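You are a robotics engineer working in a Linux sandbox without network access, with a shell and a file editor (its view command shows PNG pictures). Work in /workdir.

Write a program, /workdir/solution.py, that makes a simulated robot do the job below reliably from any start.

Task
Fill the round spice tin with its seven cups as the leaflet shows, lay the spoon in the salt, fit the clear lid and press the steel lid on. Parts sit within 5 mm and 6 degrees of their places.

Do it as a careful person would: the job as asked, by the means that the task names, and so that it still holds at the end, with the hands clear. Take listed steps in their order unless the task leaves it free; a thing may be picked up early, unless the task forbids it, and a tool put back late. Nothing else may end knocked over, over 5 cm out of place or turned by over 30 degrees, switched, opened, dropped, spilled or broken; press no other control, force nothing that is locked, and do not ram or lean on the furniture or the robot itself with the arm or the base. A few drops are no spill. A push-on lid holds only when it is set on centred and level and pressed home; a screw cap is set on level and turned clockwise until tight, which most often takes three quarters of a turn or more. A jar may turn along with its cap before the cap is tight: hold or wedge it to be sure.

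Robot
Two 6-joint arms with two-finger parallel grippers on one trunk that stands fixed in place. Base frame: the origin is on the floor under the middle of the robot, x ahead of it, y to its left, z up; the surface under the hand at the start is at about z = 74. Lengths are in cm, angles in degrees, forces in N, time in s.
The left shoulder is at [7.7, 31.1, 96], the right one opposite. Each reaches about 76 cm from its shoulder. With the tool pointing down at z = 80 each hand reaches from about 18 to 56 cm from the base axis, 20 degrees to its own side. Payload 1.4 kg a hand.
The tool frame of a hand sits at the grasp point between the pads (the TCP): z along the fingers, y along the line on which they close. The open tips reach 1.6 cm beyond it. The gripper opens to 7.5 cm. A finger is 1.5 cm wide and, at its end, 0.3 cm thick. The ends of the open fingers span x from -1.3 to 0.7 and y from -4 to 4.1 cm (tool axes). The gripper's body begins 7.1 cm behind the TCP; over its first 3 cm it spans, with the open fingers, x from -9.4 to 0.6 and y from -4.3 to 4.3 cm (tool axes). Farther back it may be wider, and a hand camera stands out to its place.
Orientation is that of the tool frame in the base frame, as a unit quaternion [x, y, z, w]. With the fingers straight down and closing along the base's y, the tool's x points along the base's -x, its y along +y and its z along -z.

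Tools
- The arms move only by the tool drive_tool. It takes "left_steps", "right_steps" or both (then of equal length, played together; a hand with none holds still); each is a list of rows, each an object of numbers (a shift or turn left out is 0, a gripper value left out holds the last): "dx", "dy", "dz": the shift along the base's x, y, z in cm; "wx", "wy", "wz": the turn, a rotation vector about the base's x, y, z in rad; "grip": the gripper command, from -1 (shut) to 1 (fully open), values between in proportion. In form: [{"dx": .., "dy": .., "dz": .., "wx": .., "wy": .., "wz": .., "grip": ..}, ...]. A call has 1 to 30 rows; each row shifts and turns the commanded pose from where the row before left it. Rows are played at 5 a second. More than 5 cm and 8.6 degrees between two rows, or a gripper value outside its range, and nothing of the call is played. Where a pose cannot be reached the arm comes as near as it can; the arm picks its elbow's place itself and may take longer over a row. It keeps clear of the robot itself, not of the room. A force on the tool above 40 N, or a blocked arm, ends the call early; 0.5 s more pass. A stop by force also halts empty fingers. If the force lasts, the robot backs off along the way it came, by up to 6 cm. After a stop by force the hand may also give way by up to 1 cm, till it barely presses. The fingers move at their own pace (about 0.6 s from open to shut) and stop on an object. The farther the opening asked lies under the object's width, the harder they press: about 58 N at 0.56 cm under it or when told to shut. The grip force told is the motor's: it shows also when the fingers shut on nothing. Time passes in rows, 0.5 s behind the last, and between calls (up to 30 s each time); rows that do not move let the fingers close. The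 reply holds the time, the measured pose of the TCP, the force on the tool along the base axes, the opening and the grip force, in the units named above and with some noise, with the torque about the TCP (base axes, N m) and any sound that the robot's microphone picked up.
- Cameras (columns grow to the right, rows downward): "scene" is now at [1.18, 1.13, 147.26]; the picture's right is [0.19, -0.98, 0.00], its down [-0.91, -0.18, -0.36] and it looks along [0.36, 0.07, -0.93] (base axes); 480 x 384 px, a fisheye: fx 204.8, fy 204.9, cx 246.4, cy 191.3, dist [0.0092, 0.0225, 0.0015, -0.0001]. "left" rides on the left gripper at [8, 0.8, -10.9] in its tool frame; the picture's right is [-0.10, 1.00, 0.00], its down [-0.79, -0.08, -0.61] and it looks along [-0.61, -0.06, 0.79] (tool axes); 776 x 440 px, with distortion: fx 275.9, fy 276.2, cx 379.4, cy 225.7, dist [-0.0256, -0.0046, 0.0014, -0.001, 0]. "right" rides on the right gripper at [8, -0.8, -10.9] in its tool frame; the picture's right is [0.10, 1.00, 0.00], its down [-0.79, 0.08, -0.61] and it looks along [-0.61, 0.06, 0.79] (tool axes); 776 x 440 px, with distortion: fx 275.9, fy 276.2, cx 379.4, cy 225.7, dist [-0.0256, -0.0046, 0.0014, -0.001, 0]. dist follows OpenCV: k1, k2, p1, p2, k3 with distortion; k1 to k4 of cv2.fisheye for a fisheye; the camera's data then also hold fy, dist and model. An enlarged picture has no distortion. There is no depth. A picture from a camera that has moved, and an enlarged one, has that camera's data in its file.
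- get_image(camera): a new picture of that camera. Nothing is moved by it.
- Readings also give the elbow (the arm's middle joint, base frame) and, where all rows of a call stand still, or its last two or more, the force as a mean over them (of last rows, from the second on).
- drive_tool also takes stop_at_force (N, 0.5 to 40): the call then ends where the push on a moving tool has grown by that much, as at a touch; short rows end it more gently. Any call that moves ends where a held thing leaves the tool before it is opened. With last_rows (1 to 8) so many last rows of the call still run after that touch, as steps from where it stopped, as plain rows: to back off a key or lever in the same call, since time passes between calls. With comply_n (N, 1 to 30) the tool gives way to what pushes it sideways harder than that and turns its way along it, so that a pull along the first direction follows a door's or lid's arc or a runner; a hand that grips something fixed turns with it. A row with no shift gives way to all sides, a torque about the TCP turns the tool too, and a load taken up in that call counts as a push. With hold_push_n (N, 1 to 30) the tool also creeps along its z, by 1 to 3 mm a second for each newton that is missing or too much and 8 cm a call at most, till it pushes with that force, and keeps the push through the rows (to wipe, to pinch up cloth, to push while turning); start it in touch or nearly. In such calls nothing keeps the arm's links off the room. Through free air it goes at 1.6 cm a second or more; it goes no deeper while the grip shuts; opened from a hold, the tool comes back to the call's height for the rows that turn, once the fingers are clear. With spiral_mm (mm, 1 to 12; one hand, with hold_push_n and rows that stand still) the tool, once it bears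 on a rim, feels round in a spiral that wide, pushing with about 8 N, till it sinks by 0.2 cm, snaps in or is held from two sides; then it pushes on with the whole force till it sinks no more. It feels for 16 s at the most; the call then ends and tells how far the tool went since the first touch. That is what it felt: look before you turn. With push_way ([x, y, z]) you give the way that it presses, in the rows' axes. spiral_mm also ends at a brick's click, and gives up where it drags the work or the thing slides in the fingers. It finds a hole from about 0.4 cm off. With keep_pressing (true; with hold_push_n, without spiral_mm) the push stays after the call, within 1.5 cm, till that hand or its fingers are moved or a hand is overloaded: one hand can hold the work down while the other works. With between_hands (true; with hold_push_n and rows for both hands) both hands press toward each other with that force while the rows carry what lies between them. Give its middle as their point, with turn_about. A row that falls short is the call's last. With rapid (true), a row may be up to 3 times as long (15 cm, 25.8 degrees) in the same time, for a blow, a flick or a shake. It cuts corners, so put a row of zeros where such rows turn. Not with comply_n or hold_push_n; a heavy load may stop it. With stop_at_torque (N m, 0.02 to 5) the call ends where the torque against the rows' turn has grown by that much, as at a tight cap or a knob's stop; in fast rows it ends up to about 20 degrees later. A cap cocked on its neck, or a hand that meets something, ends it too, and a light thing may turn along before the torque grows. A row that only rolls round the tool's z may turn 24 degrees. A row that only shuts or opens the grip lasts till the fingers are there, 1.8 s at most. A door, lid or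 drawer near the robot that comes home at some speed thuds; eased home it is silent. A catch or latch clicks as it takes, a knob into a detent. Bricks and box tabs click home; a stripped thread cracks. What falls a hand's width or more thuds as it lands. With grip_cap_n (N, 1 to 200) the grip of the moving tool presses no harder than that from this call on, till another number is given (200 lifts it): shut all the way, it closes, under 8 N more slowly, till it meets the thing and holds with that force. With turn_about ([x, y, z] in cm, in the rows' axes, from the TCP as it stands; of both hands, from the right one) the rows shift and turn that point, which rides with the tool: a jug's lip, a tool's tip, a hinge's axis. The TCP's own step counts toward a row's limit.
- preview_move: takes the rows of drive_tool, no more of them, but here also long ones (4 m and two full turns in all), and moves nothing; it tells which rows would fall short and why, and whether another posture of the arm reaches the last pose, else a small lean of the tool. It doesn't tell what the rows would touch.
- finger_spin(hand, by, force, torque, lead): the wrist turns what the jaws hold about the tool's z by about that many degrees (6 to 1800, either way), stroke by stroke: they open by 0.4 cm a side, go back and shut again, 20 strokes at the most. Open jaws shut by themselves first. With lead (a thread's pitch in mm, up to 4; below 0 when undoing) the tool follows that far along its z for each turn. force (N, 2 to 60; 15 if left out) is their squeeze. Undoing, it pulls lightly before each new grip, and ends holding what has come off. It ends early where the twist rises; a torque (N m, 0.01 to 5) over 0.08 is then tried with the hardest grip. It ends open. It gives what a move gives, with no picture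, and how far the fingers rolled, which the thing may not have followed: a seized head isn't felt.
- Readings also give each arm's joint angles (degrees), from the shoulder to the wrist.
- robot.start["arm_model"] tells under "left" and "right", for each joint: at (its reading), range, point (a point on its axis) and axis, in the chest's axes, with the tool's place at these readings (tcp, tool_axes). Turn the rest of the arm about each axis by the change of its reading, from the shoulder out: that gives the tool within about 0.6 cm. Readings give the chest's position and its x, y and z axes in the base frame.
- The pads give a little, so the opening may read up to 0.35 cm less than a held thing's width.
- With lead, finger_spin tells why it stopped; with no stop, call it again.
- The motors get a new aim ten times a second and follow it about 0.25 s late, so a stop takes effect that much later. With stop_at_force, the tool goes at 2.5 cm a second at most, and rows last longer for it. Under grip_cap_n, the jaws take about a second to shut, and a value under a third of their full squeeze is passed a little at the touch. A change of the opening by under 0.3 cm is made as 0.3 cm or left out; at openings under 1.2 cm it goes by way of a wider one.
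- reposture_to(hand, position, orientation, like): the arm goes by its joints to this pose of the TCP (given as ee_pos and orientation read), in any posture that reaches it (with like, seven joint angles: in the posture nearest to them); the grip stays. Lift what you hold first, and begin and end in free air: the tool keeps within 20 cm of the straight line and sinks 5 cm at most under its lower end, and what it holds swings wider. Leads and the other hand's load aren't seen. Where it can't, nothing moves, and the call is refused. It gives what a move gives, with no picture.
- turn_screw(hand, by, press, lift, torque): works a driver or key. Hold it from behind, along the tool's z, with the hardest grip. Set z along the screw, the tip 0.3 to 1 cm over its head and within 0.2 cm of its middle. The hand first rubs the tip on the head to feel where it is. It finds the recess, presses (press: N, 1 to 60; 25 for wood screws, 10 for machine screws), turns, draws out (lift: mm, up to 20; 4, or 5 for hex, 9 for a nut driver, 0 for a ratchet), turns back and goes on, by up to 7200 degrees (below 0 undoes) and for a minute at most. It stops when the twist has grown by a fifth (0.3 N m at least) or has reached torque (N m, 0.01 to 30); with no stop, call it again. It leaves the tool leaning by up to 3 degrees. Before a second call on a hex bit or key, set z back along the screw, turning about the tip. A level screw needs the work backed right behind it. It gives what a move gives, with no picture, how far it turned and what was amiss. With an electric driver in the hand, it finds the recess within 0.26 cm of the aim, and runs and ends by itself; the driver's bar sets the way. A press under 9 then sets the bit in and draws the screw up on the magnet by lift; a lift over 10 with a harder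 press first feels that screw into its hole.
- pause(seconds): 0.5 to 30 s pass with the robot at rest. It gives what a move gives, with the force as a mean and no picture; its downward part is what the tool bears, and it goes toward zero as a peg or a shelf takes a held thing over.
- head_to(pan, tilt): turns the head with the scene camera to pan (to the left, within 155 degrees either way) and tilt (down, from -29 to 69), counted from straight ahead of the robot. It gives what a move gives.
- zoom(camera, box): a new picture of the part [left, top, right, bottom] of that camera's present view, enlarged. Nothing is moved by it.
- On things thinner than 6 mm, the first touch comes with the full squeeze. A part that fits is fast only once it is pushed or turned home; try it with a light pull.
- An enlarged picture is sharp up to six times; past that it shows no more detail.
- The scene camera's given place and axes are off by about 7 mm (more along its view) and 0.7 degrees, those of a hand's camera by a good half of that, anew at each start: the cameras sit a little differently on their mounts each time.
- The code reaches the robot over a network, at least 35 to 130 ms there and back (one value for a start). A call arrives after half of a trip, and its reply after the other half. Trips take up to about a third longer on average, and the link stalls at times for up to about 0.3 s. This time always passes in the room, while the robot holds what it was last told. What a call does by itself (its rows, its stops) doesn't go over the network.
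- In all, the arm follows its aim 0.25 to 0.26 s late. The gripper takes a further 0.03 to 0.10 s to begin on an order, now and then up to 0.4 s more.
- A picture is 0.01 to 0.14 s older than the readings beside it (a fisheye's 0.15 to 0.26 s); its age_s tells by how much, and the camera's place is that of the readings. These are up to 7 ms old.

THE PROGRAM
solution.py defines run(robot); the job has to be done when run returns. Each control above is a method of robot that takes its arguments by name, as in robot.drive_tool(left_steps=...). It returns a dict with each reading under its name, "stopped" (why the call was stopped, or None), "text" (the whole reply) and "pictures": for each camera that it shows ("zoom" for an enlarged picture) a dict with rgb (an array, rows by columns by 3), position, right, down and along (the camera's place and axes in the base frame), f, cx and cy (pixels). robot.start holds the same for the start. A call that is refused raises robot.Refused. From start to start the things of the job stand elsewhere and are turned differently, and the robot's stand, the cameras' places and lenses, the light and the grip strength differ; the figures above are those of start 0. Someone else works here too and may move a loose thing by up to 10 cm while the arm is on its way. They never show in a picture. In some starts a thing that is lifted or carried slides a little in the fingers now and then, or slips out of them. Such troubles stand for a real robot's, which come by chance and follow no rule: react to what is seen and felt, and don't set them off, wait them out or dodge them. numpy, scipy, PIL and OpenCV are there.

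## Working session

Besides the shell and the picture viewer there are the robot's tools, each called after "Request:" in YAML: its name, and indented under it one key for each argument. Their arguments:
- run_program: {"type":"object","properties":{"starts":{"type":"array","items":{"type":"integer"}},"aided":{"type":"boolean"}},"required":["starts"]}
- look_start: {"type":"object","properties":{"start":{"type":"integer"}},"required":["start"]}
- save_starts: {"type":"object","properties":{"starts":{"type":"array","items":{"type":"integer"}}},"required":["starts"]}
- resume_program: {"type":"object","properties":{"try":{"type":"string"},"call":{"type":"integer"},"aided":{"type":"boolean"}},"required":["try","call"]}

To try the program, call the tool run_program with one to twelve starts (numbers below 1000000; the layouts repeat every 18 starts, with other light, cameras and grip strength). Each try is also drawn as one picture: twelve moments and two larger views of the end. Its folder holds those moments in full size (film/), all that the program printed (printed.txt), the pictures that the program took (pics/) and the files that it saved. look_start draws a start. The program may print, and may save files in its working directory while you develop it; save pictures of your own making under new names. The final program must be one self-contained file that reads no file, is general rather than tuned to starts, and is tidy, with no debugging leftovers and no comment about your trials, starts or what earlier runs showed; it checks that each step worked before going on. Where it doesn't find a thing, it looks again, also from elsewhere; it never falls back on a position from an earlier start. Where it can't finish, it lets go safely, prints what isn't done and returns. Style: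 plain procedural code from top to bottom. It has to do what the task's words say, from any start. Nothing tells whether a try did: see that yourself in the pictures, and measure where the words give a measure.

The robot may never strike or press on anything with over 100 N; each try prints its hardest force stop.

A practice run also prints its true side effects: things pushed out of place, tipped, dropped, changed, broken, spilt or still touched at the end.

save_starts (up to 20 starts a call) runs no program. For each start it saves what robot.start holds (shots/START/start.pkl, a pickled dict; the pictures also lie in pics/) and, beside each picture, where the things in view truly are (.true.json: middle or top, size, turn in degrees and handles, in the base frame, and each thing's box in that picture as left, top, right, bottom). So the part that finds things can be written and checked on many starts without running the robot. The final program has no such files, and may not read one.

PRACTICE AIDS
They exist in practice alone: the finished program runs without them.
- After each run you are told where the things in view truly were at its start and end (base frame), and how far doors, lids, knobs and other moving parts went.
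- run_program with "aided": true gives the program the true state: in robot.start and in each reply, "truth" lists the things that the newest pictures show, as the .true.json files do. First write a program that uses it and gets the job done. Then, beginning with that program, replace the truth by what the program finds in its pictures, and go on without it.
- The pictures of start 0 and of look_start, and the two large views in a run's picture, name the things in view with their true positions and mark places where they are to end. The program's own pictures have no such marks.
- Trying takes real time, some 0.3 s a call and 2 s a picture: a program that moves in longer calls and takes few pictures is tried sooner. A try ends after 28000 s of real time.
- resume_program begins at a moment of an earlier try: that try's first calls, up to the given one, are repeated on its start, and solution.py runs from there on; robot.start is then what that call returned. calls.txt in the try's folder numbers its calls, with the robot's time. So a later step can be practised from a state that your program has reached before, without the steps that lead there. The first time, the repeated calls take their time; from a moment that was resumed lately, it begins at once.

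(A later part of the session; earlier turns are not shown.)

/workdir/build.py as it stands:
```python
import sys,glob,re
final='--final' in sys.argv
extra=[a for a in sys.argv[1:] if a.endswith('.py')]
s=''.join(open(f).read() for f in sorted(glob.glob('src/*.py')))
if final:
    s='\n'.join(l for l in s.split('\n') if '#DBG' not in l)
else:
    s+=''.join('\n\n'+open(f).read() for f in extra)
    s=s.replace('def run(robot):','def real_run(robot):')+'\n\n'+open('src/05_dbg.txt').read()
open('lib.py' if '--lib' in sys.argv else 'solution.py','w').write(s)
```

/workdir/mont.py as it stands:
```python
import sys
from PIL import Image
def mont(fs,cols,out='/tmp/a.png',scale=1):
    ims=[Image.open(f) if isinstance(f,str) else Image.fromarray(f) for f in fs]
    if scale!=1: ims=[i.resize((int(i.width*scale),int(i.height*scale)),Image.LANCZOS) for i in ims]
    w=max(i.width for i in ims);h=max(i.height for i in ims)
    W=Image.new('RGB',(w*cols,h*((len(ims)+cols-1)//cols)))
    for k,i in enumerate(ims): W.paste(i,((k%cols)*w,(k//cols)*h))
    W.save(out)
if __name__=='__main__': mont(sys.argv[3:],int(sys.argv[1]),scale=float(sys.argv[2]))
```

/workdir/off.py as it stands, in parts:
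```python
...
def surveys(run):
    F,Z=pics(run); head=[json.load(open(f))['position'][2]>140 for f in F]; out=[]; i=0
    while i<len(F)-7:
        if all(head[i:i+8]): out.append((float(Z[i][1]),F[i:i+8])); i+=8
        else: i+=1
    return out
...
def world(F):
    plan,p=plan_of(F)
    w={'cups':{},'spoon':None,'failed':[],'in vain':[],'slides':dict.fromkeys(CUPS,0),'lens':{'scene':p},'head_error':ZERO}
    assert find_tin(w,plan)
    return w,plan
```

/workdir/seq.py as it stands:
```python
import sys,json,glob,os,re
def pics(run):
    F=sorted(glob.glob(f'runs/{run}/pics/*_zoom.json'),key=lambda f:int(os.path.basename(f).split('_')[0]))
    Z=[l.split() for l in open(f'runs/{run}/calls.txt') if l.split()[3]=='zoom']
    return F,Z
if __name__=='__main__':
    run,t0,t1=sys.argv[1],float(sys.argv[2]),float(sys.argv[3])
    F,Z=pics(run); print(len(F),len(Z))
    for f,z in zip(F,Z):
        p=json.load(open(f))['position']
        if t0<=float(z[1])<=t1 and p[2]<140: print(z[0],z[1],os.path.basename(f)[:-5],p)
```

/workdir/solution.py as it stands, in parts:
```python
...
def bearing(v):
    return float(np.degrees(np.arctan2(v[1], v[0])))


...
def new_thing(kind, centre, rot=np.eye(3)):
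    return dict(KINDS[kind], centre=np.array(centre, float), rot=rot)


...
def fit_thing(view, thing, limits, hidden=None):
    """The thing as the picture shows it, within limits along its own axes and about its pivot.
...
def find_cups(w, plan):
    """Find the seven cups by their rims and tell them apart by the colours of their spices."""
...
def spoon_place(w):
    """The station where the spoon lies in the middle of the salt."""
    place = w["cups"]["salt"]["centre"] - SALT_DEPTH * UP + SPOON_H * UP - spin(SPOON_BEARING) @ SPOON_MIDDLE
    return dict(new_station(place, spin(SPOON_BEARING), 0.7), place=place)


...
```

Request:
run_program:
  starts: [90158,90159,90160,90161,90162,90163,90164,90165,90166,90167,90168,90169]

```text
start 90158: the program ran to its end; ended at 1269 s after 980 calls; force stops 0; side effects: none; picture: runs/088_start90158/film.png
truly, at the start (base frame, cm): round spice tin middle [48.5, -12.0, 77.4], turned -90.0 degrees; salt cup middle [45.0, 7.5, 76.8], turned -90.0 degrees; turmeric cup middle [44.0, 14.9, 76.8], turned -15.0 degrees; chilli cup middle [64.4, 12.3, 76.0], turned 76.0 degrees; fennel cup middle [54.0, 7.5, 76.8], turned -90.0 degrees; mustard cup middle [38.4, 31.3, 76.7], turned 94.0 degrees; coriander cup middle [48.0, 27.4, 76.8], turned -22.0 degrees; cumin cup middle [61.2, 26.1, 76.4], turned -12.0 degrees; little spice spoon middle [34.7, 0.2, 74.4], turned -91.0 degrees; clear inner lid middle [38.6, -61.5, 75.5], turned -74.0 degrees; spice tin lid middle [36.8, -36.4, 76.1], turned 37.0 degrees; square beech board middle [45.0, 16.5, 74.4], turned -90.0 degrees; grey drying mat middle [46.9, -44.1, 74.2], turned -90.0 degrees
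truly, at the end (base frame, cm): round spice tin middle [48.5, -12.0, 77.4], turned -90.0 degrees; salt cup middle [48.5, -12.0, 76.3], turned -125.0 degrees; turmeric cup middle [54.4, -12.0, 76.3], turned -81.0 degrees; fennel cup middle [45.8, -7.1, 76.3], turned -26.0 degrees; mustard cup middle [43.0, -11.8, 76.3], turned -6.0 degrees; coriander cup middle [45.6, -16.9, 76.3], turned -61.0 degrees; little spice spoon middle [48.7, -11.9, 76.9], turned -95.0 degrees; spice tin lid middle [48.5, -12.0, 81.4], turned 71.0 degrees; grey drying mat middle [46.9, -44.1, 74.2], turned -90.0 degrees
Done.

start 90159: the program ran to its end; ended at 1603 s after 1301 calls; force stops 0; side effects: none; picture: runs/088_start90159/film.png
truly, at the start (base frame, cm): round spice tin middle [50.5, -8.3, 77.4], turned -94.0 degrees; salt cup middle [46.1, 10.5, 76.8], turned 111.0 degrees; turmeric cup middle [44.2, 24.3, 76.8], turned -60.0 degrees; chilli cup middle [59.0, 30.5, 76.8], turned -90.0 degrees; fennel cup middle [59.0, 12.5, 76.8], turned -90.0 degrees; mustard cup middle [38.3, 33.8, 76.8], turned 51.0 degrees; coriander cup middle [50.6, 34.2, 76.8], turned 77.0 degrees; cumin cup middle [67.2, 21.3, 76.0], turned 179.0 degrees; little spice spoon middle [35.6, 11.6, 74.8], turned -64.0 degrees; clear inner lid middle [50.3, -55.6, 75.5], turned -148.0 degrees; spice tin lid middle [56.3, -30.8, 76.1], turned 88.0 degrees; grey drying mat middle [51.2, -39.2, 74.2], turned -92.0 degrees
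truly, at the end (base frame, cm): round spice tin middle [50.5, -8.2, 77.4], turned -94.0 degrees; salt cup middle [50.6, -8.5, 76.3], turned 94.0 degrees; turmeric cup middle [56.4, -8.1, 76.3], turned -80.0 degrees; chilli cup middle [53.5, -3.2, 76.3], turned -116.0 degrees; mustard cup middle [44.8, -8.4, 76.3], turned 14.0 degrees; coriander cup middle [47.8, -13.1, 76.3], turned 96.0 degrees; little spice spoon middle [50.7, -8.6, 76.9], turned -89.0 degrees; clear inner lid middle [50.7, -8.2, 79.3], turned -89.0 degrees; spice tin lid middle [50.5, -8.2, 81.4], turned 114.0 degrees; grey drying mat middle [51.2, -39.2, 74.2], turned -92.0 degrees
Done.

start 90160: the program ran to its end; ended at 1122 s after 868 calls; force stops 0; side effects: none; picture: runs/088_start90160/film.png
truly, at the start (base frame, cm): round spice tin middle [43.5, -2.0, 77.4], turned -90.0 degrees; salt cup middle [40.0, 17.5, 76.8], turned -90.0 degrees; turmeric cup middle [31.0, 26.5, 76.8], turned -90.0 degrees; chilli cup middle [58.2, 33.4, 76.0], turned -98.0 degrees; fennel cup middle [49.0, 17.5, 76.8], turned -90.0 degrees; mustard cup middle [52.0, 42.1, 76.5], turned 122.0 degrees; coriander cup middle [41.5, 25.6, 76.8], turned 87.0 degrees; cumin cup middle [56.7, 24.4, 76.0], turned -158.0 degrees; little spice spoon middle [34.1, 14.2, 75.2], turned 76.0 degrees; clear inner lid middle [34.2, -47.6, 75.5], turned 66.0 degrees; spice tin lid middle [44.5, -24.3, 76.1], turned 88.0 degrees; square beech board middle [40.0, 26.5, 74.4], turned -90.0 degrees; grey drying mat middle [39.4, -32.6, 74.2], turned -92.0 degrees; spice tin leaflet middle [72.6, 1.5, 87.3], turned -90.0 degrees
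truly, at the end (base frame, cm): round spice tin middle [43.5, -2.0, 77.4], turned -90.0 degrees; salt cup middle [43.5, -1.9, 76.3], turned -100.0 degrees; turmeric cup middle [49.4, -1.7, 76.3], turned -168.0 degrees; chilli cup middle [46.5, 3.2, 76.3], turned -54.0 degrees; fennel cup middle [40.5, 3.1, 76.3], turned -135.0 degrees; mustard cup middle [37.8, -2.0, 76.3], turned 106.0 degrees; coriander cup middle [40.7, -7.0, 76.3], turned 144.0 degrees; cumin cup middle [46.5, -7.0, 76.3], turned 136.0 degrees; little spice spoon middle [43.5, -1.9, 76.9], turned -89.0 degrees; clear inner lid middle [43.6, -2.0, 79.3], turned 127.0 degrees; spice tin lid middle [43.5, -2.0, 81.4], turned 115.0 degrees; grey drying mat middle [39.4, -32.6, 74.2], turned -92.0 degrees; square beech board middle [40.0, 26.5, 74.4], turned -90.0 degrees
A move was cut short: stopped in row 5 (right hand): the held thing left the tool; the commanded pose is now the measured one
A move was cut short: stopped in row 3 (right hand): the held thing left the tool; the commanded pose is now the measured one
Done.

start 90161: the program ran to its end; ended at 1486 s after 1210 calls; force stops 0; side effects: none; picture: runs/088_start90161/film.png
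truly, at the start (base frame, cm): round spice tin middle [48.5, -17.0, 77.4], turned -90.0 degrees; salt cup middle [45.1, 5.3, 76.8], turned -91.0 degrees; turmeric cup middle [36.0, 19.9, 76.8], turned -125.0 degrees; chilli cup middle [62.3, 12.7, 76.0], turned -126.0 degrees; fennel cup middle [54.1, 5.1, 76.8], turned -91.0 degrees; mustard cup middle [38.8, 28.2, 76.8], turned -53.0 degrees; coriander cup middle [46.2, 15.5, 76.8], turned -70.0 degrees; cumin cup middle [54.3, 14.1, 76.8], turned -91.0 degrees; little spice spoon middle [31.3, 2.4, 75.2], turned -124.0 degrees; clear inner lid middle [43.5, -64.2, 75.5], turned 134.0 degrees; spice tin lid middle [46.0, -37.8, 76.1], turned 175.0 degrees; square beech board middle [45.3, 14.3, 74.4], turned -91.0 degrees; grey drying mat middle [47.7, -46.8, 74.2], turned -88.0 degrees
truly, at the end (base frame, cm): round spice tin middle [48.5, -17.0, 77.4], turned -90.0 degrees; salt cup middle [48.5, -17.0, 76.3], turned -117.0 degrees; turmeric cup middle [54.3, -16.9, 76.3], turned 161.0 degrees; fennel cup middle [45.7, -12.1, 76.3], turned -23.0 degrees; mustard cup middle [42.8, -17.0, 76.3], turned -135.0 degrees; coriander cup middle [45.7, -21.9, 76.3], turned -82.0 degrees; cumin cup middle [51.3, -21.9, 76.3], turned 48.0 degrees; little spice spoon middle [48.5, -17.0, 76.9], turned -93.0 degrees; clear inner lid middle [48.5, -16.9, 79.3], turned -169.0 degrees; spice tin lid middle [48.5, -17.0, 81.4], turned -161.0 degrees; grey drying mat middle [47.7, -46.8, 74.2], turned -88.0 degrees
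A move was cut short: stopped in row 11 (right hand): the held thing left the tool; the commanded pose is now the measured one
A move was cut short: stopped in row 3 (right hand): the held thing left the tool; the commanded pose is now the measured one
Done.

start 90162: the program ran to its end; ended at 1256 s after 988 calls; force stops 0; side effects: none; picture: runs/088_start90162/film.png
truly, at the start (base frame, cm): round spice tin middle [43.5, -12.0, 77.4], turned -90.0 degrees; salt cup middle [27.2, 22.9, 76.8], turned -97.0 degrees; turmeric cup middle [37.8, 16.3, 76.8], turned 177.0 degrees; chilli cup middle [59.4, 26.2, 76.0], turned -12.0 degrees; fennel cup middle [49.0, 7.5, 76.8], turned -90.0 degrees; mustard cup middle [27.6, 31.8, 76.5], turned 11.0 degrees; coriander cup middle [49.8, 27.8, 76.8], turned -106.0 degrees; cumin cup middle [51.0, 17.7, 76.8], turned 158.0 degrees; little spice spoon middle [27.7, 3.9, 75.2], turned 149.0 degrees; clear inner lid middle [34.7, -56.6, 75.5], turned 24.0 degrees; spice tin lid middle [46.3, -33.1, 76.1], turned 89.0 degrees; grey drying mat middle [41.4, -41.5, 74.2], turned -91.0 degrees; square beech board middle [40.0, 16.5, 74.4], turned -90.0 degrees; spice tin leaflet middle [72.5, -15.3, 87.3], turned -88.0 degrees
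truly, at the end (base frame, cm): round spice tin middle [43.5, -12.0, 77.4], turned -90.0 degrees; salt cup middle [43.6, -12.0, 76.3], turned -47.0 degrees; turmeric cup middle [49.2, -12.1, 76.3], turned 105.0 degrees; fennel cup middle [40.7, -6.9, 76.3], turned -14.0 degrees; mustard cup middle [37.7, -11.9, 76.3], turned -53.0 degrees; cumin cup middle [46.4, -16.9, 76.3], turned -66.0 degrees; little spice spoon middle [43.6, -12.1, 76.9], turned -90.0 degrees; spice tin lid middle [43.5, -12.0, 81.4], turned 25.0 degrees; grey drying mat middle [41.4, -41.5, 74.2], turned -91.0 degrees
Done.

start 90163: the program ran to its end; ended at 1337 s after 1054 calls; force stops 0; side effects: none; picture: runs/088_start90163/film.png
truly, at the start (base frame, cm): round spice tin middle [49.1, -12.8, 77.4], turned -84.0 degrees; salt cup middle [34.3, 18.3, 76.5], turned -48.0 degrees; turmeric cup middle [47.7, 31.9, 76.5], turned 2.0 degrees; chilli cup middle [66.3, 16.6, 76.4], turned -93.0 degrees; fennel cup middle [59.0, 7.5, 76.8], turned -90.0 degrees; mustard cup middle [57.6, 28.3, 76.8], turned -31.0 degrees; coriander cup middle [50.7, 19.7, 76.8], turned 88.0 degrees; cumin cup middle [59.0, 16.5, 76.8], turned -90.0 degrees; little spice spoon middle [40.2, 5.7, 75.2], turned -105.0 degrees; clear inner lid middle [47.0, -58.9, 75.5], turned -140.0 degrees; spice tin lid middle [53.7, -33.9, 76.1], turned -179.0 degrees; grey drying mat middle [52.9, -44.2, 74.2], turned -92.0 degrees
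truly, at the end (base frame, cm): round spice tin middle [49.1, -12.8, 77.4], turned -84.0 degrees; salt cup middle [49.1, -13.0, 76.3], turned -83.0 degrees; turmeric cup middle [55.0, -12.9, 76.3], turned -73.0 degrees; fennel cup middle [46.4, -7.8, 76.3], turned -172.0 degrees; coriander cup middle [46.1, -17.6, 76.3], turned 124.0 degrees; cumin cup middle [52.0, -17.8, 76.3], turned 152.0 degrees; little spice spoon middle [49.2, -12.9, 76.9], turned -92.0 degrees; spice tin lid middle [49.1, -12.8, 81.4], turned -169.0 degrees; grey drying mat middle [52.9, -44.2, 74.2], turned -92.0 degrees
Done.

start 90164: the program ran to its end; ended at 1308 s after 1042 calls; force stops 0; side effects: none; picture: runs/088_start90164/film.png
truly, at the start (base frame, cm): round spice tin middle [53.5, -2.0, 77.4], turned -90.0 degrees; salt cup middle [50.0, 17.5, 76.8], turned -90.0 degrees; turmeric cup middle [41.0, 26.5, 76.8], turned -90.0 degrees; chilli cup middle [59.0, 35.5, 76.8], turned -90.0 degrees; fennel cup middle [59.0, 17.5, 76.8], turned -90.0 degrees; mustard cup middle [52.9, 43.3, 76.0], turned -12.0 degrees; coriander cup middle [41.3, 40.3, 76.8], turned -9.0 degrees; cumin cup middle [63.4, 27.3, 76.8], turned -18.0 degrees; little spice spoon middle [39.7, 12.4, 75.0], turned 157.0 degrees; clear inner lid middle [39.8, -49.3, 75.5], turned 8.0 degrees; spice tin lid middle [54.7, -24.9, 76.1], turned 91.0 degrees; grey drying mat middle [50.1, -33.4, 74.2], turned -89.0 degrees; square beech board middle [50.0, 26.5, 74.4], turned -90.0 degrees
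truly, at the end (base frame, cm): round spice tin middle [53.5, -2.0, 77.4], turned -90.0 degrees; salt cup middle [53.5, -2.0, 76.3], turned -88.0 degrees; turmeric cup middle [59.3, -1.8, 76.3], turned -141.0 degrees; chilli cup middle [56.2, 3.1, 76.3], turned -67.0 degrees; mustard cup middle [47.8, -2.0, 76.3], turned -105.0 degrees; coriander cup middle [50.8, -7.0, 76.3], turned -51.0 degrees; little spice spoon middle [53.5, -1.9, 76.9], turned -90.0 degrees; spice tin lid middle [53.5, -2.0, 81.4], turned 115.0 degrees
Done.

start 90165: the program ran to its end; ended at 923 s after 727 calls; force stops 0; side effects: none; picture: runs/088_start90165/film.png
truly, at the start (base frame, cm): round spice tin middle [43.5, -2.0, 77.4], turned -90.0 degrees; salt cup middle [40.0, 17.5, 76.8], turned -90.0 degrees; turmeric cup middle [29.5, 27.7, 76.8], turned 2.0 degrees; chilli cup middle [58.4, 36.9, 76.0], turned -141.0 degrees; fennel cup middle [49.0, 17.5, 76.8], turned -90.0 degrees; mustard cup middle [37.0, 41.7, 76.5], turned 172.0 degrees; coriander cup middle [27.7, 42.9, 76.4], turned -69.0 degrees; cumin cup middle [58.4, 24.2, 76.0], turned 138.0 degrees; little spice spoon middle [34.4, 17.5, 75.2], turned -90.0 degrees; clear inner lid middle [37.0, -46.0, 75.5], turned 67.0 degrees; spice tin lid middle [42.9, -24.3, 76.1], turned 86.0 degrees; grey drying mat middle [37.6, -32.5, 74.2], turned -94.0 degrees; square beech board middle [40.0, 26.5, 74.4], turned -90.0 degrees
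truly, at the end (base frame, cm): round spice tin middle [43.5, -2.0, 77.4], turned -90.0 degrees; salt cup middle [43.6, -2.1, 76.3], turned -121.0 degrees; turmeric cup middle [49.1, -2.0, 76.3], turned -89.0 degrees; chilli cup middle [46.5, 3.0, 76.3], turned -102.0 degrees; fennel cup middle [40.6, 2.9, 76.3], turned -135.0 degrees; mustard cup middle [37.9, -2.0, 76.3], turned 146.0 degrees; coriander cup middle [40.7, -7.1, 76.3], turned 70.0 degrees; cumin cup middle [46.5, -7.0, 76.3], turned 67.0 degrees; little spice spoon middle [43.6, -2.2, 76.9], turned -90.0 degrees; clear inner lid middle [43.5, -1.9, 79.3], turned 128.0 degrees; spice tin lid middle [43.5, -2.0, 81.4], turned 126.0 degrees; grey drying mat middle [37.6, -32.5, 74.2], turned -94.0 degrees; square beech board middle [40.0, 26.5, 74.4], turned -90.0 degrees
Done.

start 90166: the program ran to its end; ended at 1114 s after 896 calls; force stops 0; side effects: none; picture: runs/088_start90166/film.png
truly, at the start (base frame, cm): round spice tin middle [43.5, -7.0, 77.4], turned -90.0 degrees; salt cup middle [25.2, 21.7, 76.6], turned 74.0 degrees; turmeric cup middle [49.9, 37.2, 76.5], turned -21.0 degrees; chilli cup middle [56.2, 28.6, 76.4], turned -114.0 degrees; fennel cup middle [49.0, 12.5, 76.8], turned -90.0 degrees; mustard cup middle [30.2, 32.1, 76.8], turned -147.0 degrees; coriander cup middle [38.8, 21.2, 76.8], turned 44.0 degrees; cumin cup middle [57.4, 14.9, 76.0], turned -79.0 degrees; little spice spoon middle [30.2, 6.4, 75.0], turned -117.0 degrees; clear inner lid middle [30.8, -51.6, 75.5], turned 17.0 degrees; spice tin lid middle [44.8, -28.9, 76.1], turned 94.0 degrees; square beech board middle [40.0, 21.5, 74.4], turned -90.0 degrees; grey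 drying mat middle [40.7, -37.8, 74.2], turned -86.0 degrees; spice tin leaflet middle [73.7, -8.1, 87.3], turned -90.0 degrees
truly, at the end (base frame, cm): round spice tin middle [43.5, -7.0, 77.4], turned -90.0 degrees; salt cup middle [43.4, -7.1, 76.3], turned -46.0 degrees; turmeric cup middle [49.4, -7.1, 76.3], turned -48.0 degrees; chilli cup middle [46.5, -2.0, 76.3], turned -80.0 degrees; fennel cup middle [40.6, -2.2, 76.3], turned -127.0 degrees; mustard cup middle [37.8, -7.0, 76.3], turned -175.0 degrees; coriander cup middle [40.6, -12.1, 76.3], turned 5.0 degrees; cumin cup middle [46.6, -12.0, 76.3], turned -137.0 degrees; little spice spoon middle [43.3, -7.1, 76.9], turned -89.0 degrees; spice tin lid middle [43.5, -7.0, 81.4], turned 125.0 degrees; grey drying mat middle [40.7, -37.8, 74.2], turned -86.0 degrees
Done.

start 90167: the program ran to its end; ended at 1341 s after 1037 calls; force stops 0; side effects: none; picture: runs/088_start90167/film.png
truly, at the start (base frame, cm): round spice tin middle [51.3, -13.3, 77.4], turned -85.0 degrees; salt cup middle [39.3, 0.8, 76.5], turned 168.0 degrees; turmeric cup middle [38.3, 19.4, 76.8], turned 0.0 degrees; chilli cup middle [65.1, 26.8, 76.6], turned -36.0 degrees; fennel cup middle [59.0, 7.5, 76.8], turned -90.0 degrees; mustard cup middle [39.8, 29.1, 76.8], turned 52.0 degrees; coriander cup middle [49.7, 20.9, 76.8], turned 39.0 degrees; cumin cup middle [66.2, 16.0, 76.4], turned 127.0 degrees; little spice spoon middle [50.5, 9.7, 75.2], turned -30.0 degrees; clear inner lid middle [52.4, -57.7, 75.5], turned -178.0 degrees; spice tin lid middle [57.1, -37.8, 76.1], turned 81.0 degrees; grey drying mat middle [51.0, -45.4, 74.2], turned -99.0 degrees; square beech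 board middle [50.0, 16.5, 74.4], turned -90.0 degrees
truly, at the end (base frame, cm): round spice tin middle [51.4, -13.2, 77.4], turned -85.0 degrees; salt cup middle [51.5, -13.2, 76.3], turned 174.0 degrees; turmeric cup middle [57.1, -13.3, 76.3], turned -74.0 degrees; chilli cup middle [54.3, -8.3, 76.3], turned -68.0 degrees; fennel cup middle [48.6, -8.1, 76.3], turned -40.0 degrees; mustard cup middle [45.7, -13.3, 76.3], turned -3.0 degrees; little spice spoon middle [51.5, -13.1, 76.9], turned -90.0 degrees; clear inner lid middle [51.4, -13.2, 79.3], turned -67.0 degrees; spice tin lid middle [51.4, -13.2, 81.4], turned 111.0 degrees; grey drying mat middle [51.0, -45.4, 74.2], turned -99.0 degrees
Done.

start 90168: the program ran to its end; ended at 1331 s after 1049 calls; force stops 0; side effects: none; picture: runs/088_start90168/film.png
truly, at the start (base frame, cm): round spice tin middle [51.7, -24.2, 77.4], turned -88.0 degrees; salt cup middle [50.0, -2.5, 76.8], turned -90.0 degrees; turmeric cup middle [41.0, 6.5, 76.8], turned -90.0 degrees; chilli cup middle [68.3, 16.8, 76.0], turned -66.0 degrees; fennel cup middle [59.0, -2.5, 76.8], turned -90.0 degrees; mustard cup middle [58.5, 4.7, 76.8], turned -100.0 degrees; coriander cup middle [51.9, 12.9, 76.8], turned -102.0 degrees; cumin cup middle [68.9, 7.4, 76.0], turned 161.0 degrees; little spice spoon middle [44.4, -8.0, 74.7], turned -1.0 degrees; clear inner lid middle [50.5, -69.0, 75.5], turned 147.0 degrees; spice tin lid middle [56.0, -46.7, 76.1], turned 178.0 degrees; square beech board middle [50.0, 6.5, 74.4], turned -90.0 degrees
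truly, at the end (base frame, cm): round spice tin middle [51.7, -24.2, 77.4], turned -88.0 degrees; salt cup middle [51.7, -24.0, 76.3], turned -120.0 degrees; turmeric cup middle [57.5, -24.2, 76.3], turned -150.0 degrees; fennel cup middle [48.9, -19.3, 76.3], turned -30.0 degrees; mustard cup middle [46.1, -24.3, 76.3], turned -140.0 degrees; coriander cup middle [48.8, -29.0, 76.3], turned -131.0 degrees; little spice spoon middle [51.7, -23.9, 76.9], turned -91.0 degrees; clear inner lid middle [51.8, -24.0, 79.3], turned -163.0 degrees; spice tin lid middle [51.7, -24.2, 81.4], turned -157.0 degrees; grey drying mat middle [52.6, -58.8, 74.2], turned -94.0 degrees
Done.

start 90169: the program ran to its end; ended at 1507 s after 1229 calls; force stops 0; side effects: none; picture: runs/088_start90169/film.png
truly, at the start (base frame, cm): round spice tin middle [50.5, -23.7, 77.4], turned -90.0 degrees; salt cup middle [49.9, -0.6, 76.8], turned -90.0 degrees; turmeric cup middle [38.6, 10.6, 76.8], turned -172.0 degrees; chilli cup middle [70.3, 12.7, 76.0], turned -151.0 degrees; fennel cup middle [63.2, 1.5, 76.8], turned -180.0 degrees; mustard cup middle [38.2, 21.0, 76.8], turned -169.0 degrees; coriander cup middle [50.4, 12.9, 76.8], turned -56.0 degrees; cumin cup middle [58.9, 8.4, 76.8], turned -90.0 degrees; little spice spoon middle [43.1, -4.7, 75.2], turned -128.0 degrees; clear inner lid middle [41.9, -71.8, 75.5], turned 173.0 degrees; spice tin lid middle [53.1, -49.2, 76.1], turned 21.0 degrees
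truly, at the end (base frame, cm): round spice tin middle [50.8, -23.7, 77.4], turned -91.0 degrees; salt cup middle [50.8, -23.7, 76.3], turned -117.0 degrees; turmeric cup middle [56.5, -23.8, 76.3], turned 117.0 degrees; fennel cup middle [47.9, -18.7, 76.3], turned 83.0 degrees; mustard cup middle [45.2, -23.7, 76.3], turned 171.0 degrees; coriander cup middle [47.8, -28.7, 76.3], turned -86.0 degrees; cumin cup middle [53.7, -28.6, 76.3], turned 129.0 degrees; little spice spoon middle [50.9, -23.7, 76.9], turned -91.0 degrees; spice tin lid middle [50.8, -23.7, 81.4], turned 51.0 degrees
Done.
```

```bash
cd /workdir && cat chk.py | head -40; python3 chk.py 088 '{"158":[48.5,-12],"159":[50.5,-8.2],"160":[43.5,-2],"161":[48.5,-17],"162":[43.5,-12],"163":[49.1,-12.8],"164":[53.5,-2],"165":[43.5,-2],"166":[43.5,-7],"167":[51.4,-13.2],"168":[51.7,-24.2],"169":[50.8,-23.7]}'
```

```text
import sys,json,glob,os,cv2,numpy as np
from seq import pics
from mont import mont
ims=[]
for d in sorted(glob.glob(f'runs/{sys.argv[1]}_start*')):
    F,Z=pics(os.path.basename(d)); J=[json.load(open(f)) for f in F]
    head=[j['position'][2]>140 for j in J]
    k=max(i for i in range(len(F)-8) if all(head[i:i+8]))
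    T=np.array(json.loads(sys.argv[2])[d.split('start')[1][-3:]]+[79.5])
    best=None
    for f,j in zip(F[k:k+8],J[k:k+8]):
        im=cv2.imread(f[:-5]+'.png')[...,::-1]
        v=np.array([j['right'],j['down'],j['along']])@(T-j['position'])
        u=np.array([j['cx'],j['cy']])+j['f']*v[:2]/v[2]
        m=min(*u,im.shape[1]-u[0],im.shape[0]-u[1])
        if best is None or m>best[0]: best=(m,im,u,j['f']/v[2])
    m,im,u,s=best
    ims.append([d,F[k:k+8],J[k:k+8],T])
out=[]
for d,F,J,T in ims:
    x,y=np.mgrid[12:-12:-0.0625,12:-12:-0.0625]; P=T+np.stack([x,y,0*x],-1); o=np.zeros(x.shape+(3,),np.uint8); best=np.full(x.shape,-1e9)
    for f,j in zip(F,J):
        im=cv2.imread(f[:-5]+'.png')[...,::-1]
        v=(P-j['position'])@np.array([j['right'],j['down'],j['along']]).T
        u=np.float32(np.array([j['cx'],j['cy']])+j['f']*v[...,:2]/v[...,2:])
        ins=np.minimum(u,np.array(im.shape[1::-1])-u).min(-1)
        r=cv2.remap(np.ascontiguousarray(im),u[...,0],u[...,1],cv2.INTER_LINEAR); o[ins>best]=r[ins>best]; best=np.maximum(best,ins)
    o=(255*(o/255.)**0.65).astype(np.uint8); cv2.putText(o,d[-5:],(4,18),0,0.6,(255,255,0),2); out.append(o)
mont(out,4)
```

View /tmp/a.png

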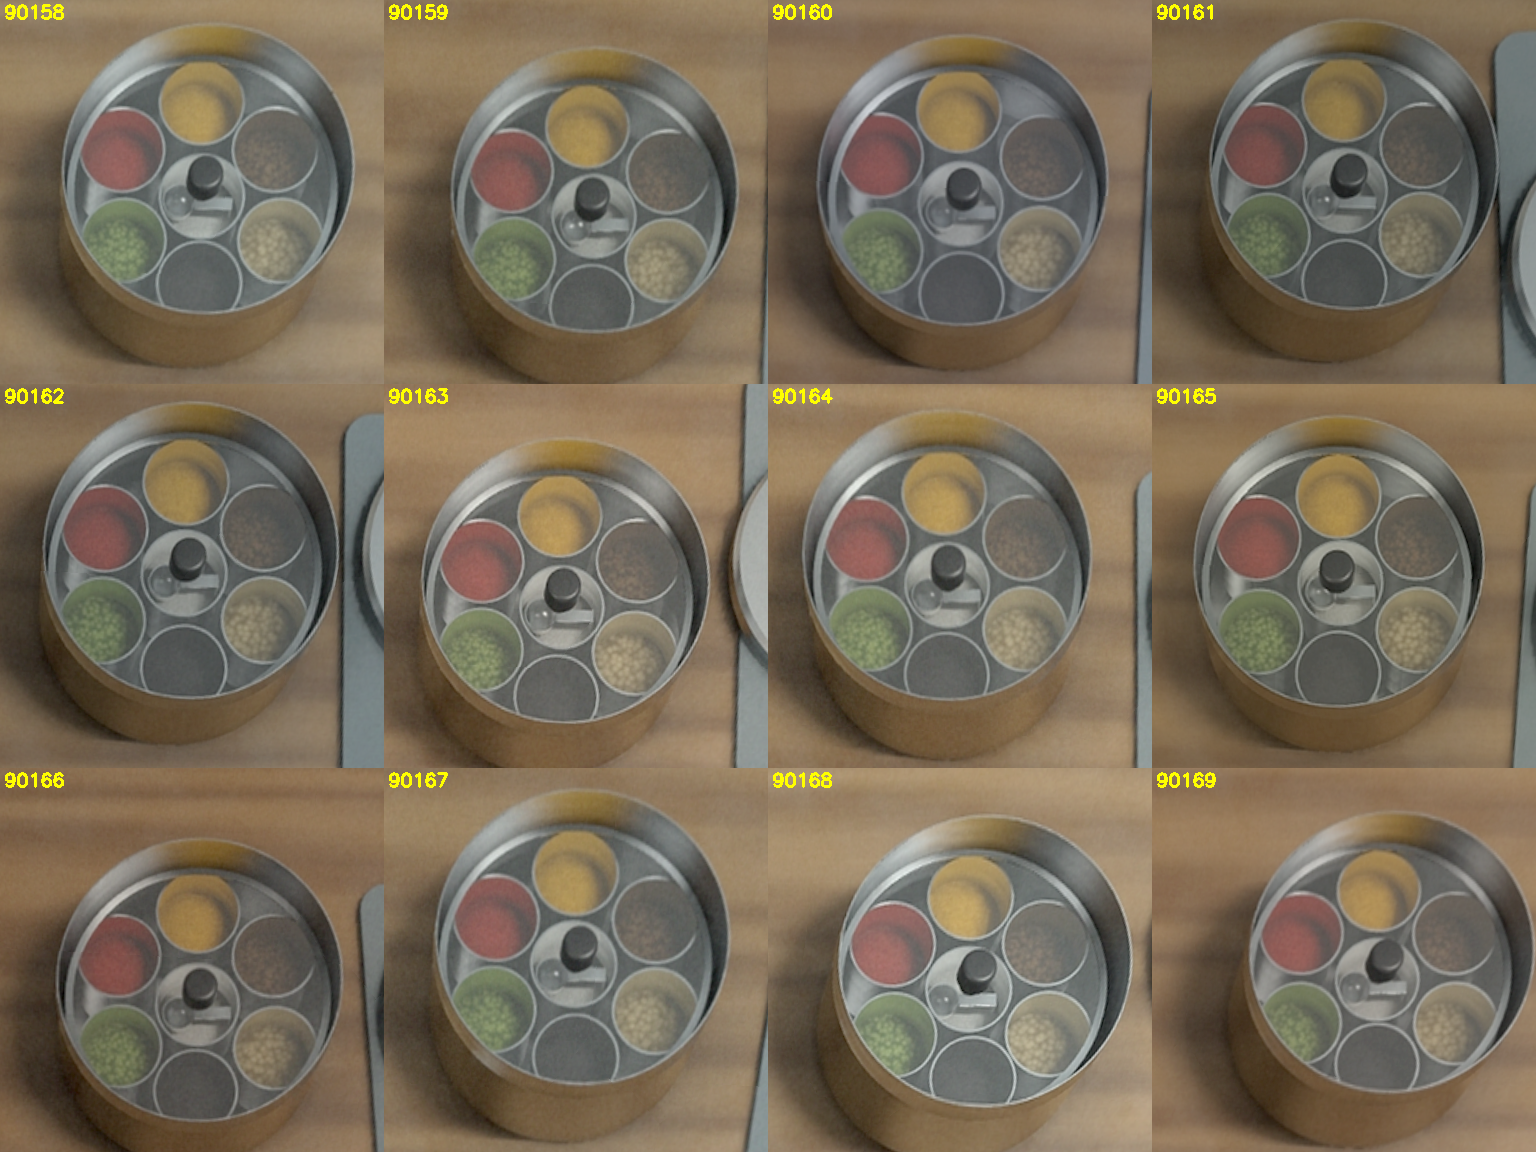

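```bash
cd /workdir && ls runs/088_start90158 | head; ls runs/088_start90158/film | head -20; cat runs/088_start90158/printed.txt; grep -h "flat?" runs/08[0-3]*/log.txt runs/07[5-9]*/log.txt 2>/dev/null | awk '{print}' | head -70
```

```text
calls.txt
film
film.png
pics
printed.txt
solution.py
00_0s.png
01_46s.png
02_81s.png
03_149s.png
04_218s.png
05_301s.png
06_421s.png
07_582s.png
08_756s.png
09_939s.png
10_1097s.png
11_1269s.png
Done.
1363.8 v106 flat? 0.30 [-0.77 -0.22 -0.04] -108.04
1470.6 v113 flat? 0.29 [-0.75 -0.21 -0.06] -108.12
1583.7 v125 flat? 0.72 [-0.04 -0.06  0.03] -91.92
1661.5 v135 flat? 0.75 [ 0.08 -0.07  0.02] -91.89
 818.5 v149 flat? 0.26 [-0.68 -0.25 -0.01] -100.45
 959.0 v157 flat? 0.25 [-0.73 -0.25 -0.01] -99.26
1061.2 v170 flat? 0.77 [ 0.1  -0.11 -0.  ] -90.62
 776.0 v134 flat? 0.30 [-0.32  0.61  0.  ] -93.83
 913.6 v149 flat? 0.75 [ 0.08 -0.07  0.01] -91.34
 890.7 v149 flat? 0.27 [-0.54  0.38 -0.04] -107.46
 998.2 v156 flat? 0.27 [-0.66  0.39 -0.02] -108.16
1126.0 v171 flat? 0.68 [ 0.04 -0.09  0.04] -90.91
 872.2 v140 flat? 0.28 [-0.62  0.27  0.02] -108.18
1021.1 v148 flat? 0.27 [-0.66  0.22 -0.  ] -107.45
1100.4 v154 flat? 0.29 [-0.6   0.26 -0.  ] -108.04
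1200.4 v168 flat? 0.70 [ 0.12 -0.04  0.02] -92.41
 965.5 v155 flat? 0.32 [-0.76 -0.21 -0.03] -104.23
1094.8 v175 flat? 0.72 [ 0.15 -0.09  0.04] -92.87
 808.7 v144 flat? 0.24 [-0.36  0.62  0.01] -99.49
 924.9 v160 flat? 0.75 [-0.04 -0.18  0.01] -90.82
 947.8 v153 flat? 0.30 [-0.7   0.49 -0.01] -106.57
1092.1 v160 flat? 0.29 [-0.7   0.55 -0.01] -106.11
1198.4 v173 flat? 0.69 [-0.16  0.02  0.05] -88.18
 820.9 v152 flat? 0.26 [-0.75  0.15  0.02] -106.82
 964.8 v158 flat? 0.26 [-0.76  0.11 -0.02] -104.30
1092.1 v173 flat? 0.76 [-0.02 -0.13  0.01] -90.36
 753.5 v129 flat? 0.26 [-0.77  0.15 -0.03] -108.03
 868.0 v143 flat? 0.76 [-0.01 -0.08  0.  ] -90.66
 635.4 v123 flat? 0.24 [-0.76  0.44  0.  ] -104.14
 788.3 v130 flat? 0.26 [-0.77 -0.09 -0.02] -100.98
 893.7 v143 flat? 0.76 [ 0.03 -0.07  0.07] -90.74
 983.3 v167 flat? 0.28 [-0.58  0.58 -0.01] -95.88
1101.1 v173 flat? 0.27 [-0.42  0.62 -0.03] -107.93
1234.9 v189 flat? 0.71 [ 0.03 -0.04  0.06] -88.65
 668.1 v2   flat? 0.28 [-0.76  0.1  -0.02] -108.16
 806.0 v10  flat? 0.24 [-0.77  0.28 -0.07] -107.71
 920.8 v30  flat? 0.76 [ 0.01 -0.14 -0.01] -89.69
 717.9 v6   flat? 0.28 [-0.76  0.08 -0.04] -108.11
 814.5 v11  flat? 0.24 [-0.74  0.38 -0.  ] -108.12
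 953.8 v19  flat? 0.20 [-0.76 -0.07 -0.01] -99.17
1063.9 v37  flat? 0.72 [0.14 0.03 0.03] -90.34
1153.7 v2   flat? 0.75 [-0.08 -0.14  0.03] -84.75
1153.7 v4   flat? 0.75 [-0.05 -0.13 -0.  ] -84.96
1153.7 v6   flat? 0.76 [-0.06 -0.13  0.03] -85.13
1153.7 v8   flat? 0.75 [-0.03 -0.15 -0.03] -85.13
```

```bash
cd /workdir && cat off.py seq.py; for f in runs/0[4-8]*/log.txt; do grep "flat?" $f | awk '$4>0.6' | tail -1 | awk '{print $NF}'; done | sort -n | tr '\n' ' '
```

```text
import sys,json,glob,os,cv2,pickle,copy,numpy as np
from lib import *
from seq import pics
def load(f):
    j=json.load(open(f)); j={k:np.array(v) if isinstance(v,list) else v for k,v in j.items()}
    j['rgb']=np.ascontiguousarray(cv2.imread(f[:-5]+'.png')[...,::-1]); return j
def surveys(run):
    F,Z=pics(run); head=[json.load(open(f))['position'][2]>140 for f in F]; out=[]; i=0
    while i<len(F)-7:
        if all(head[i:i+8]): out.append((float(Z[i][1]),F[i:i+8])); i+=8
        else: i+=1
    return out
def plan_of(F):
    P=[load(f) for f in F]; tiles=[new_view(p,p['position'],camera_axes(p)) for p in P]
    return plan_view(tiles[0]['eye'],tiles),P[0]
def world(F):
    plan,p=plan_of(F)
    w={'cups':{},'spoon':None,'failed':[],'in vain':[],'slides':dict.fromkeys(CUPS,0),'lens':{'scene':p},'head_error':ZERO}
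    assert find_tin(w,plan)
    return w,plan
import sys,json,glob,os,re
def pics(run):
    F=sorted(glob.glob(f'runs/{run}/pics/*_zoom.json'),key=lambda f:int(os.path.basename(f).split('_')[0]))
    Z=[l.split() for l in open(f'runs/{run}/calls.txt') if l.split()[3]=='zoom']
    return F,Z
if __name__=='__main__':
    run,t0,t1=sys.argv[1],float(sys.argv[2]),float(sys.argv[3])
    F,Z=pics(run); print(len(F),len(Z))
    for f,z in zip(F,Z):
        p=json.load(open(f))['position']
        if t0<=float(z[1])<=t1 and p[2]<140: print(z[0],z[1],os.path.basename(f)[:-5],p)
-94.02 -92.87 -92.42 -92.41 -92.24 -92.06 -92.00 -91.93 -91.89 -91.70 -91.66 -91.63 -91.61 -91.39 -91.34 -91.33 -91.33 -91.25 -91.25 -91.24 -91.22 -91.17 -91.16 -91.12 -91.10 -91.06 -90.99 -90.95 -90.95 -90.94 -90.94 -90.91 -90.87 -90.85 -90.84 -90.82 -90.82 -90.80 -90.79 -90.78 -90.75 -90.74 -90.73 -90.67 -90.67 -90.67 -90.66 -90.66 -90.65 -90.62 -90.62 -90.59 -90.56 -90.56 -90.56 -90.54 -90.53 -90.52 -90.52 -90.50 -90.47 -90.45 -90.36 -90.35 -90.34 -90.34 -90.32 -90.31 -90.29 -90.26 -90.22 -89.98 -89.85 -89.84 -89.69 -89.60 -89.44 -89.44 -89.37 -89.08 -88.94 -88.91 -88.88 -88.87 -88.65 -88.56 -88.49 -88.18 -88.00 -87.71 -87.49 -87.48 -85.13 -85.07 
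```

```bash
cd /workdir && python3 build.py --lib >/dev/null; md5sum solution.py; cat > t90.py <<'E'
from off import *
truth={'158':-95,'159':-89,'160':-89,'161':-93,'162':-90,'163':-92,'164':-90,'165':-90,'166':-89,'167':-90,'168':-91,'169':-91}
for k,t in truth.items():
    S=surveys('088_start90'+k); out=[]
    for tm,F in S[-5:]:
        try:
            w,plan=world(F)
        except AssertionError: continue
        if not find_cups(w,plan): out.append('-'); continue
        place=spoon_place(w)
        flat=fit_thing(plan,new_thing("spoon",place["place"],place["turns"][0]),(0.6,0.6,0.1,0,0,14))
        out.append('%.0fs %.2f %.1f'%(tm,flat['cover'],bearing(flat['rot'][:,0])))
    print(k,t,out,flush=True)
E
timeout 550 python3 t90.py
```

```text
d3217ca49eaf3ac5f36dfb015b0cc2da  solution.py
158 -95 ['959s 0.23 -98.1', '963s 0.24 -103.0', '1112s 0.68 -90.5', '1116s 0.69 -90.6', '-']
159 -89 ['1201s 0.27 -107.7', '1299s 0.29 -108.1', '1413s 0.74 -88.1', '1417s 0.76 -90.4', '-']
160 -89 ['840s 0.78 -90.9', '-', '-', '-']
161 -93 ['1191s 0.26 -106.6', '1195s 0.27 -108.0', '1329s 0.65 -91.4', '1333s 0.68 -91.4', '-']
162 -90 ['960s 0.29 -99.4', '964s 0.30 -104.0', '1091s 0.76 -90.4', '1095s 0.76 -90.6', '-']
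163 -92 ['1038s 0.25 -106.2', '1042s 0.31 -108.1', '1173s 0.73 -92.4', '1177s 0.73 -92.0', '-']
164 -90 ['898s 0.27 -105.1', '1030s 0.28 -105.2', '1139s 0.71 -91.1', '1143s 0.71 -91.4', '-']
165 -90 ['636s 0.28 -104.9', '640s 0.28 -104.7', '752s 0.75 -90.3', '756s 0.75 -90.3', '-']
166 -89 ['773s 0.26 -108.0', '909s 0.77 -90.3', '913s 0.78 -90.0', '968s 0.76 -89.7', '-']
167 -90 ['965s 0.28 -107.9', '1068s 0.26 -106.7', '1188s 0.65 -91.5', '1192s 0.68 -91.6', '-']
168 -91 ['929s 0.30 -104.1', '1069s 0.28 -108.0', '1175s 0.70 -91.4', '1180s 0.71 -90.7', '-']
169 -91 ['1244s 0.72 -90.3', '1313s 0.68 -91.1', '1317s 0.73 -88.9', '1383s 0.70 -90.9', '-']
```

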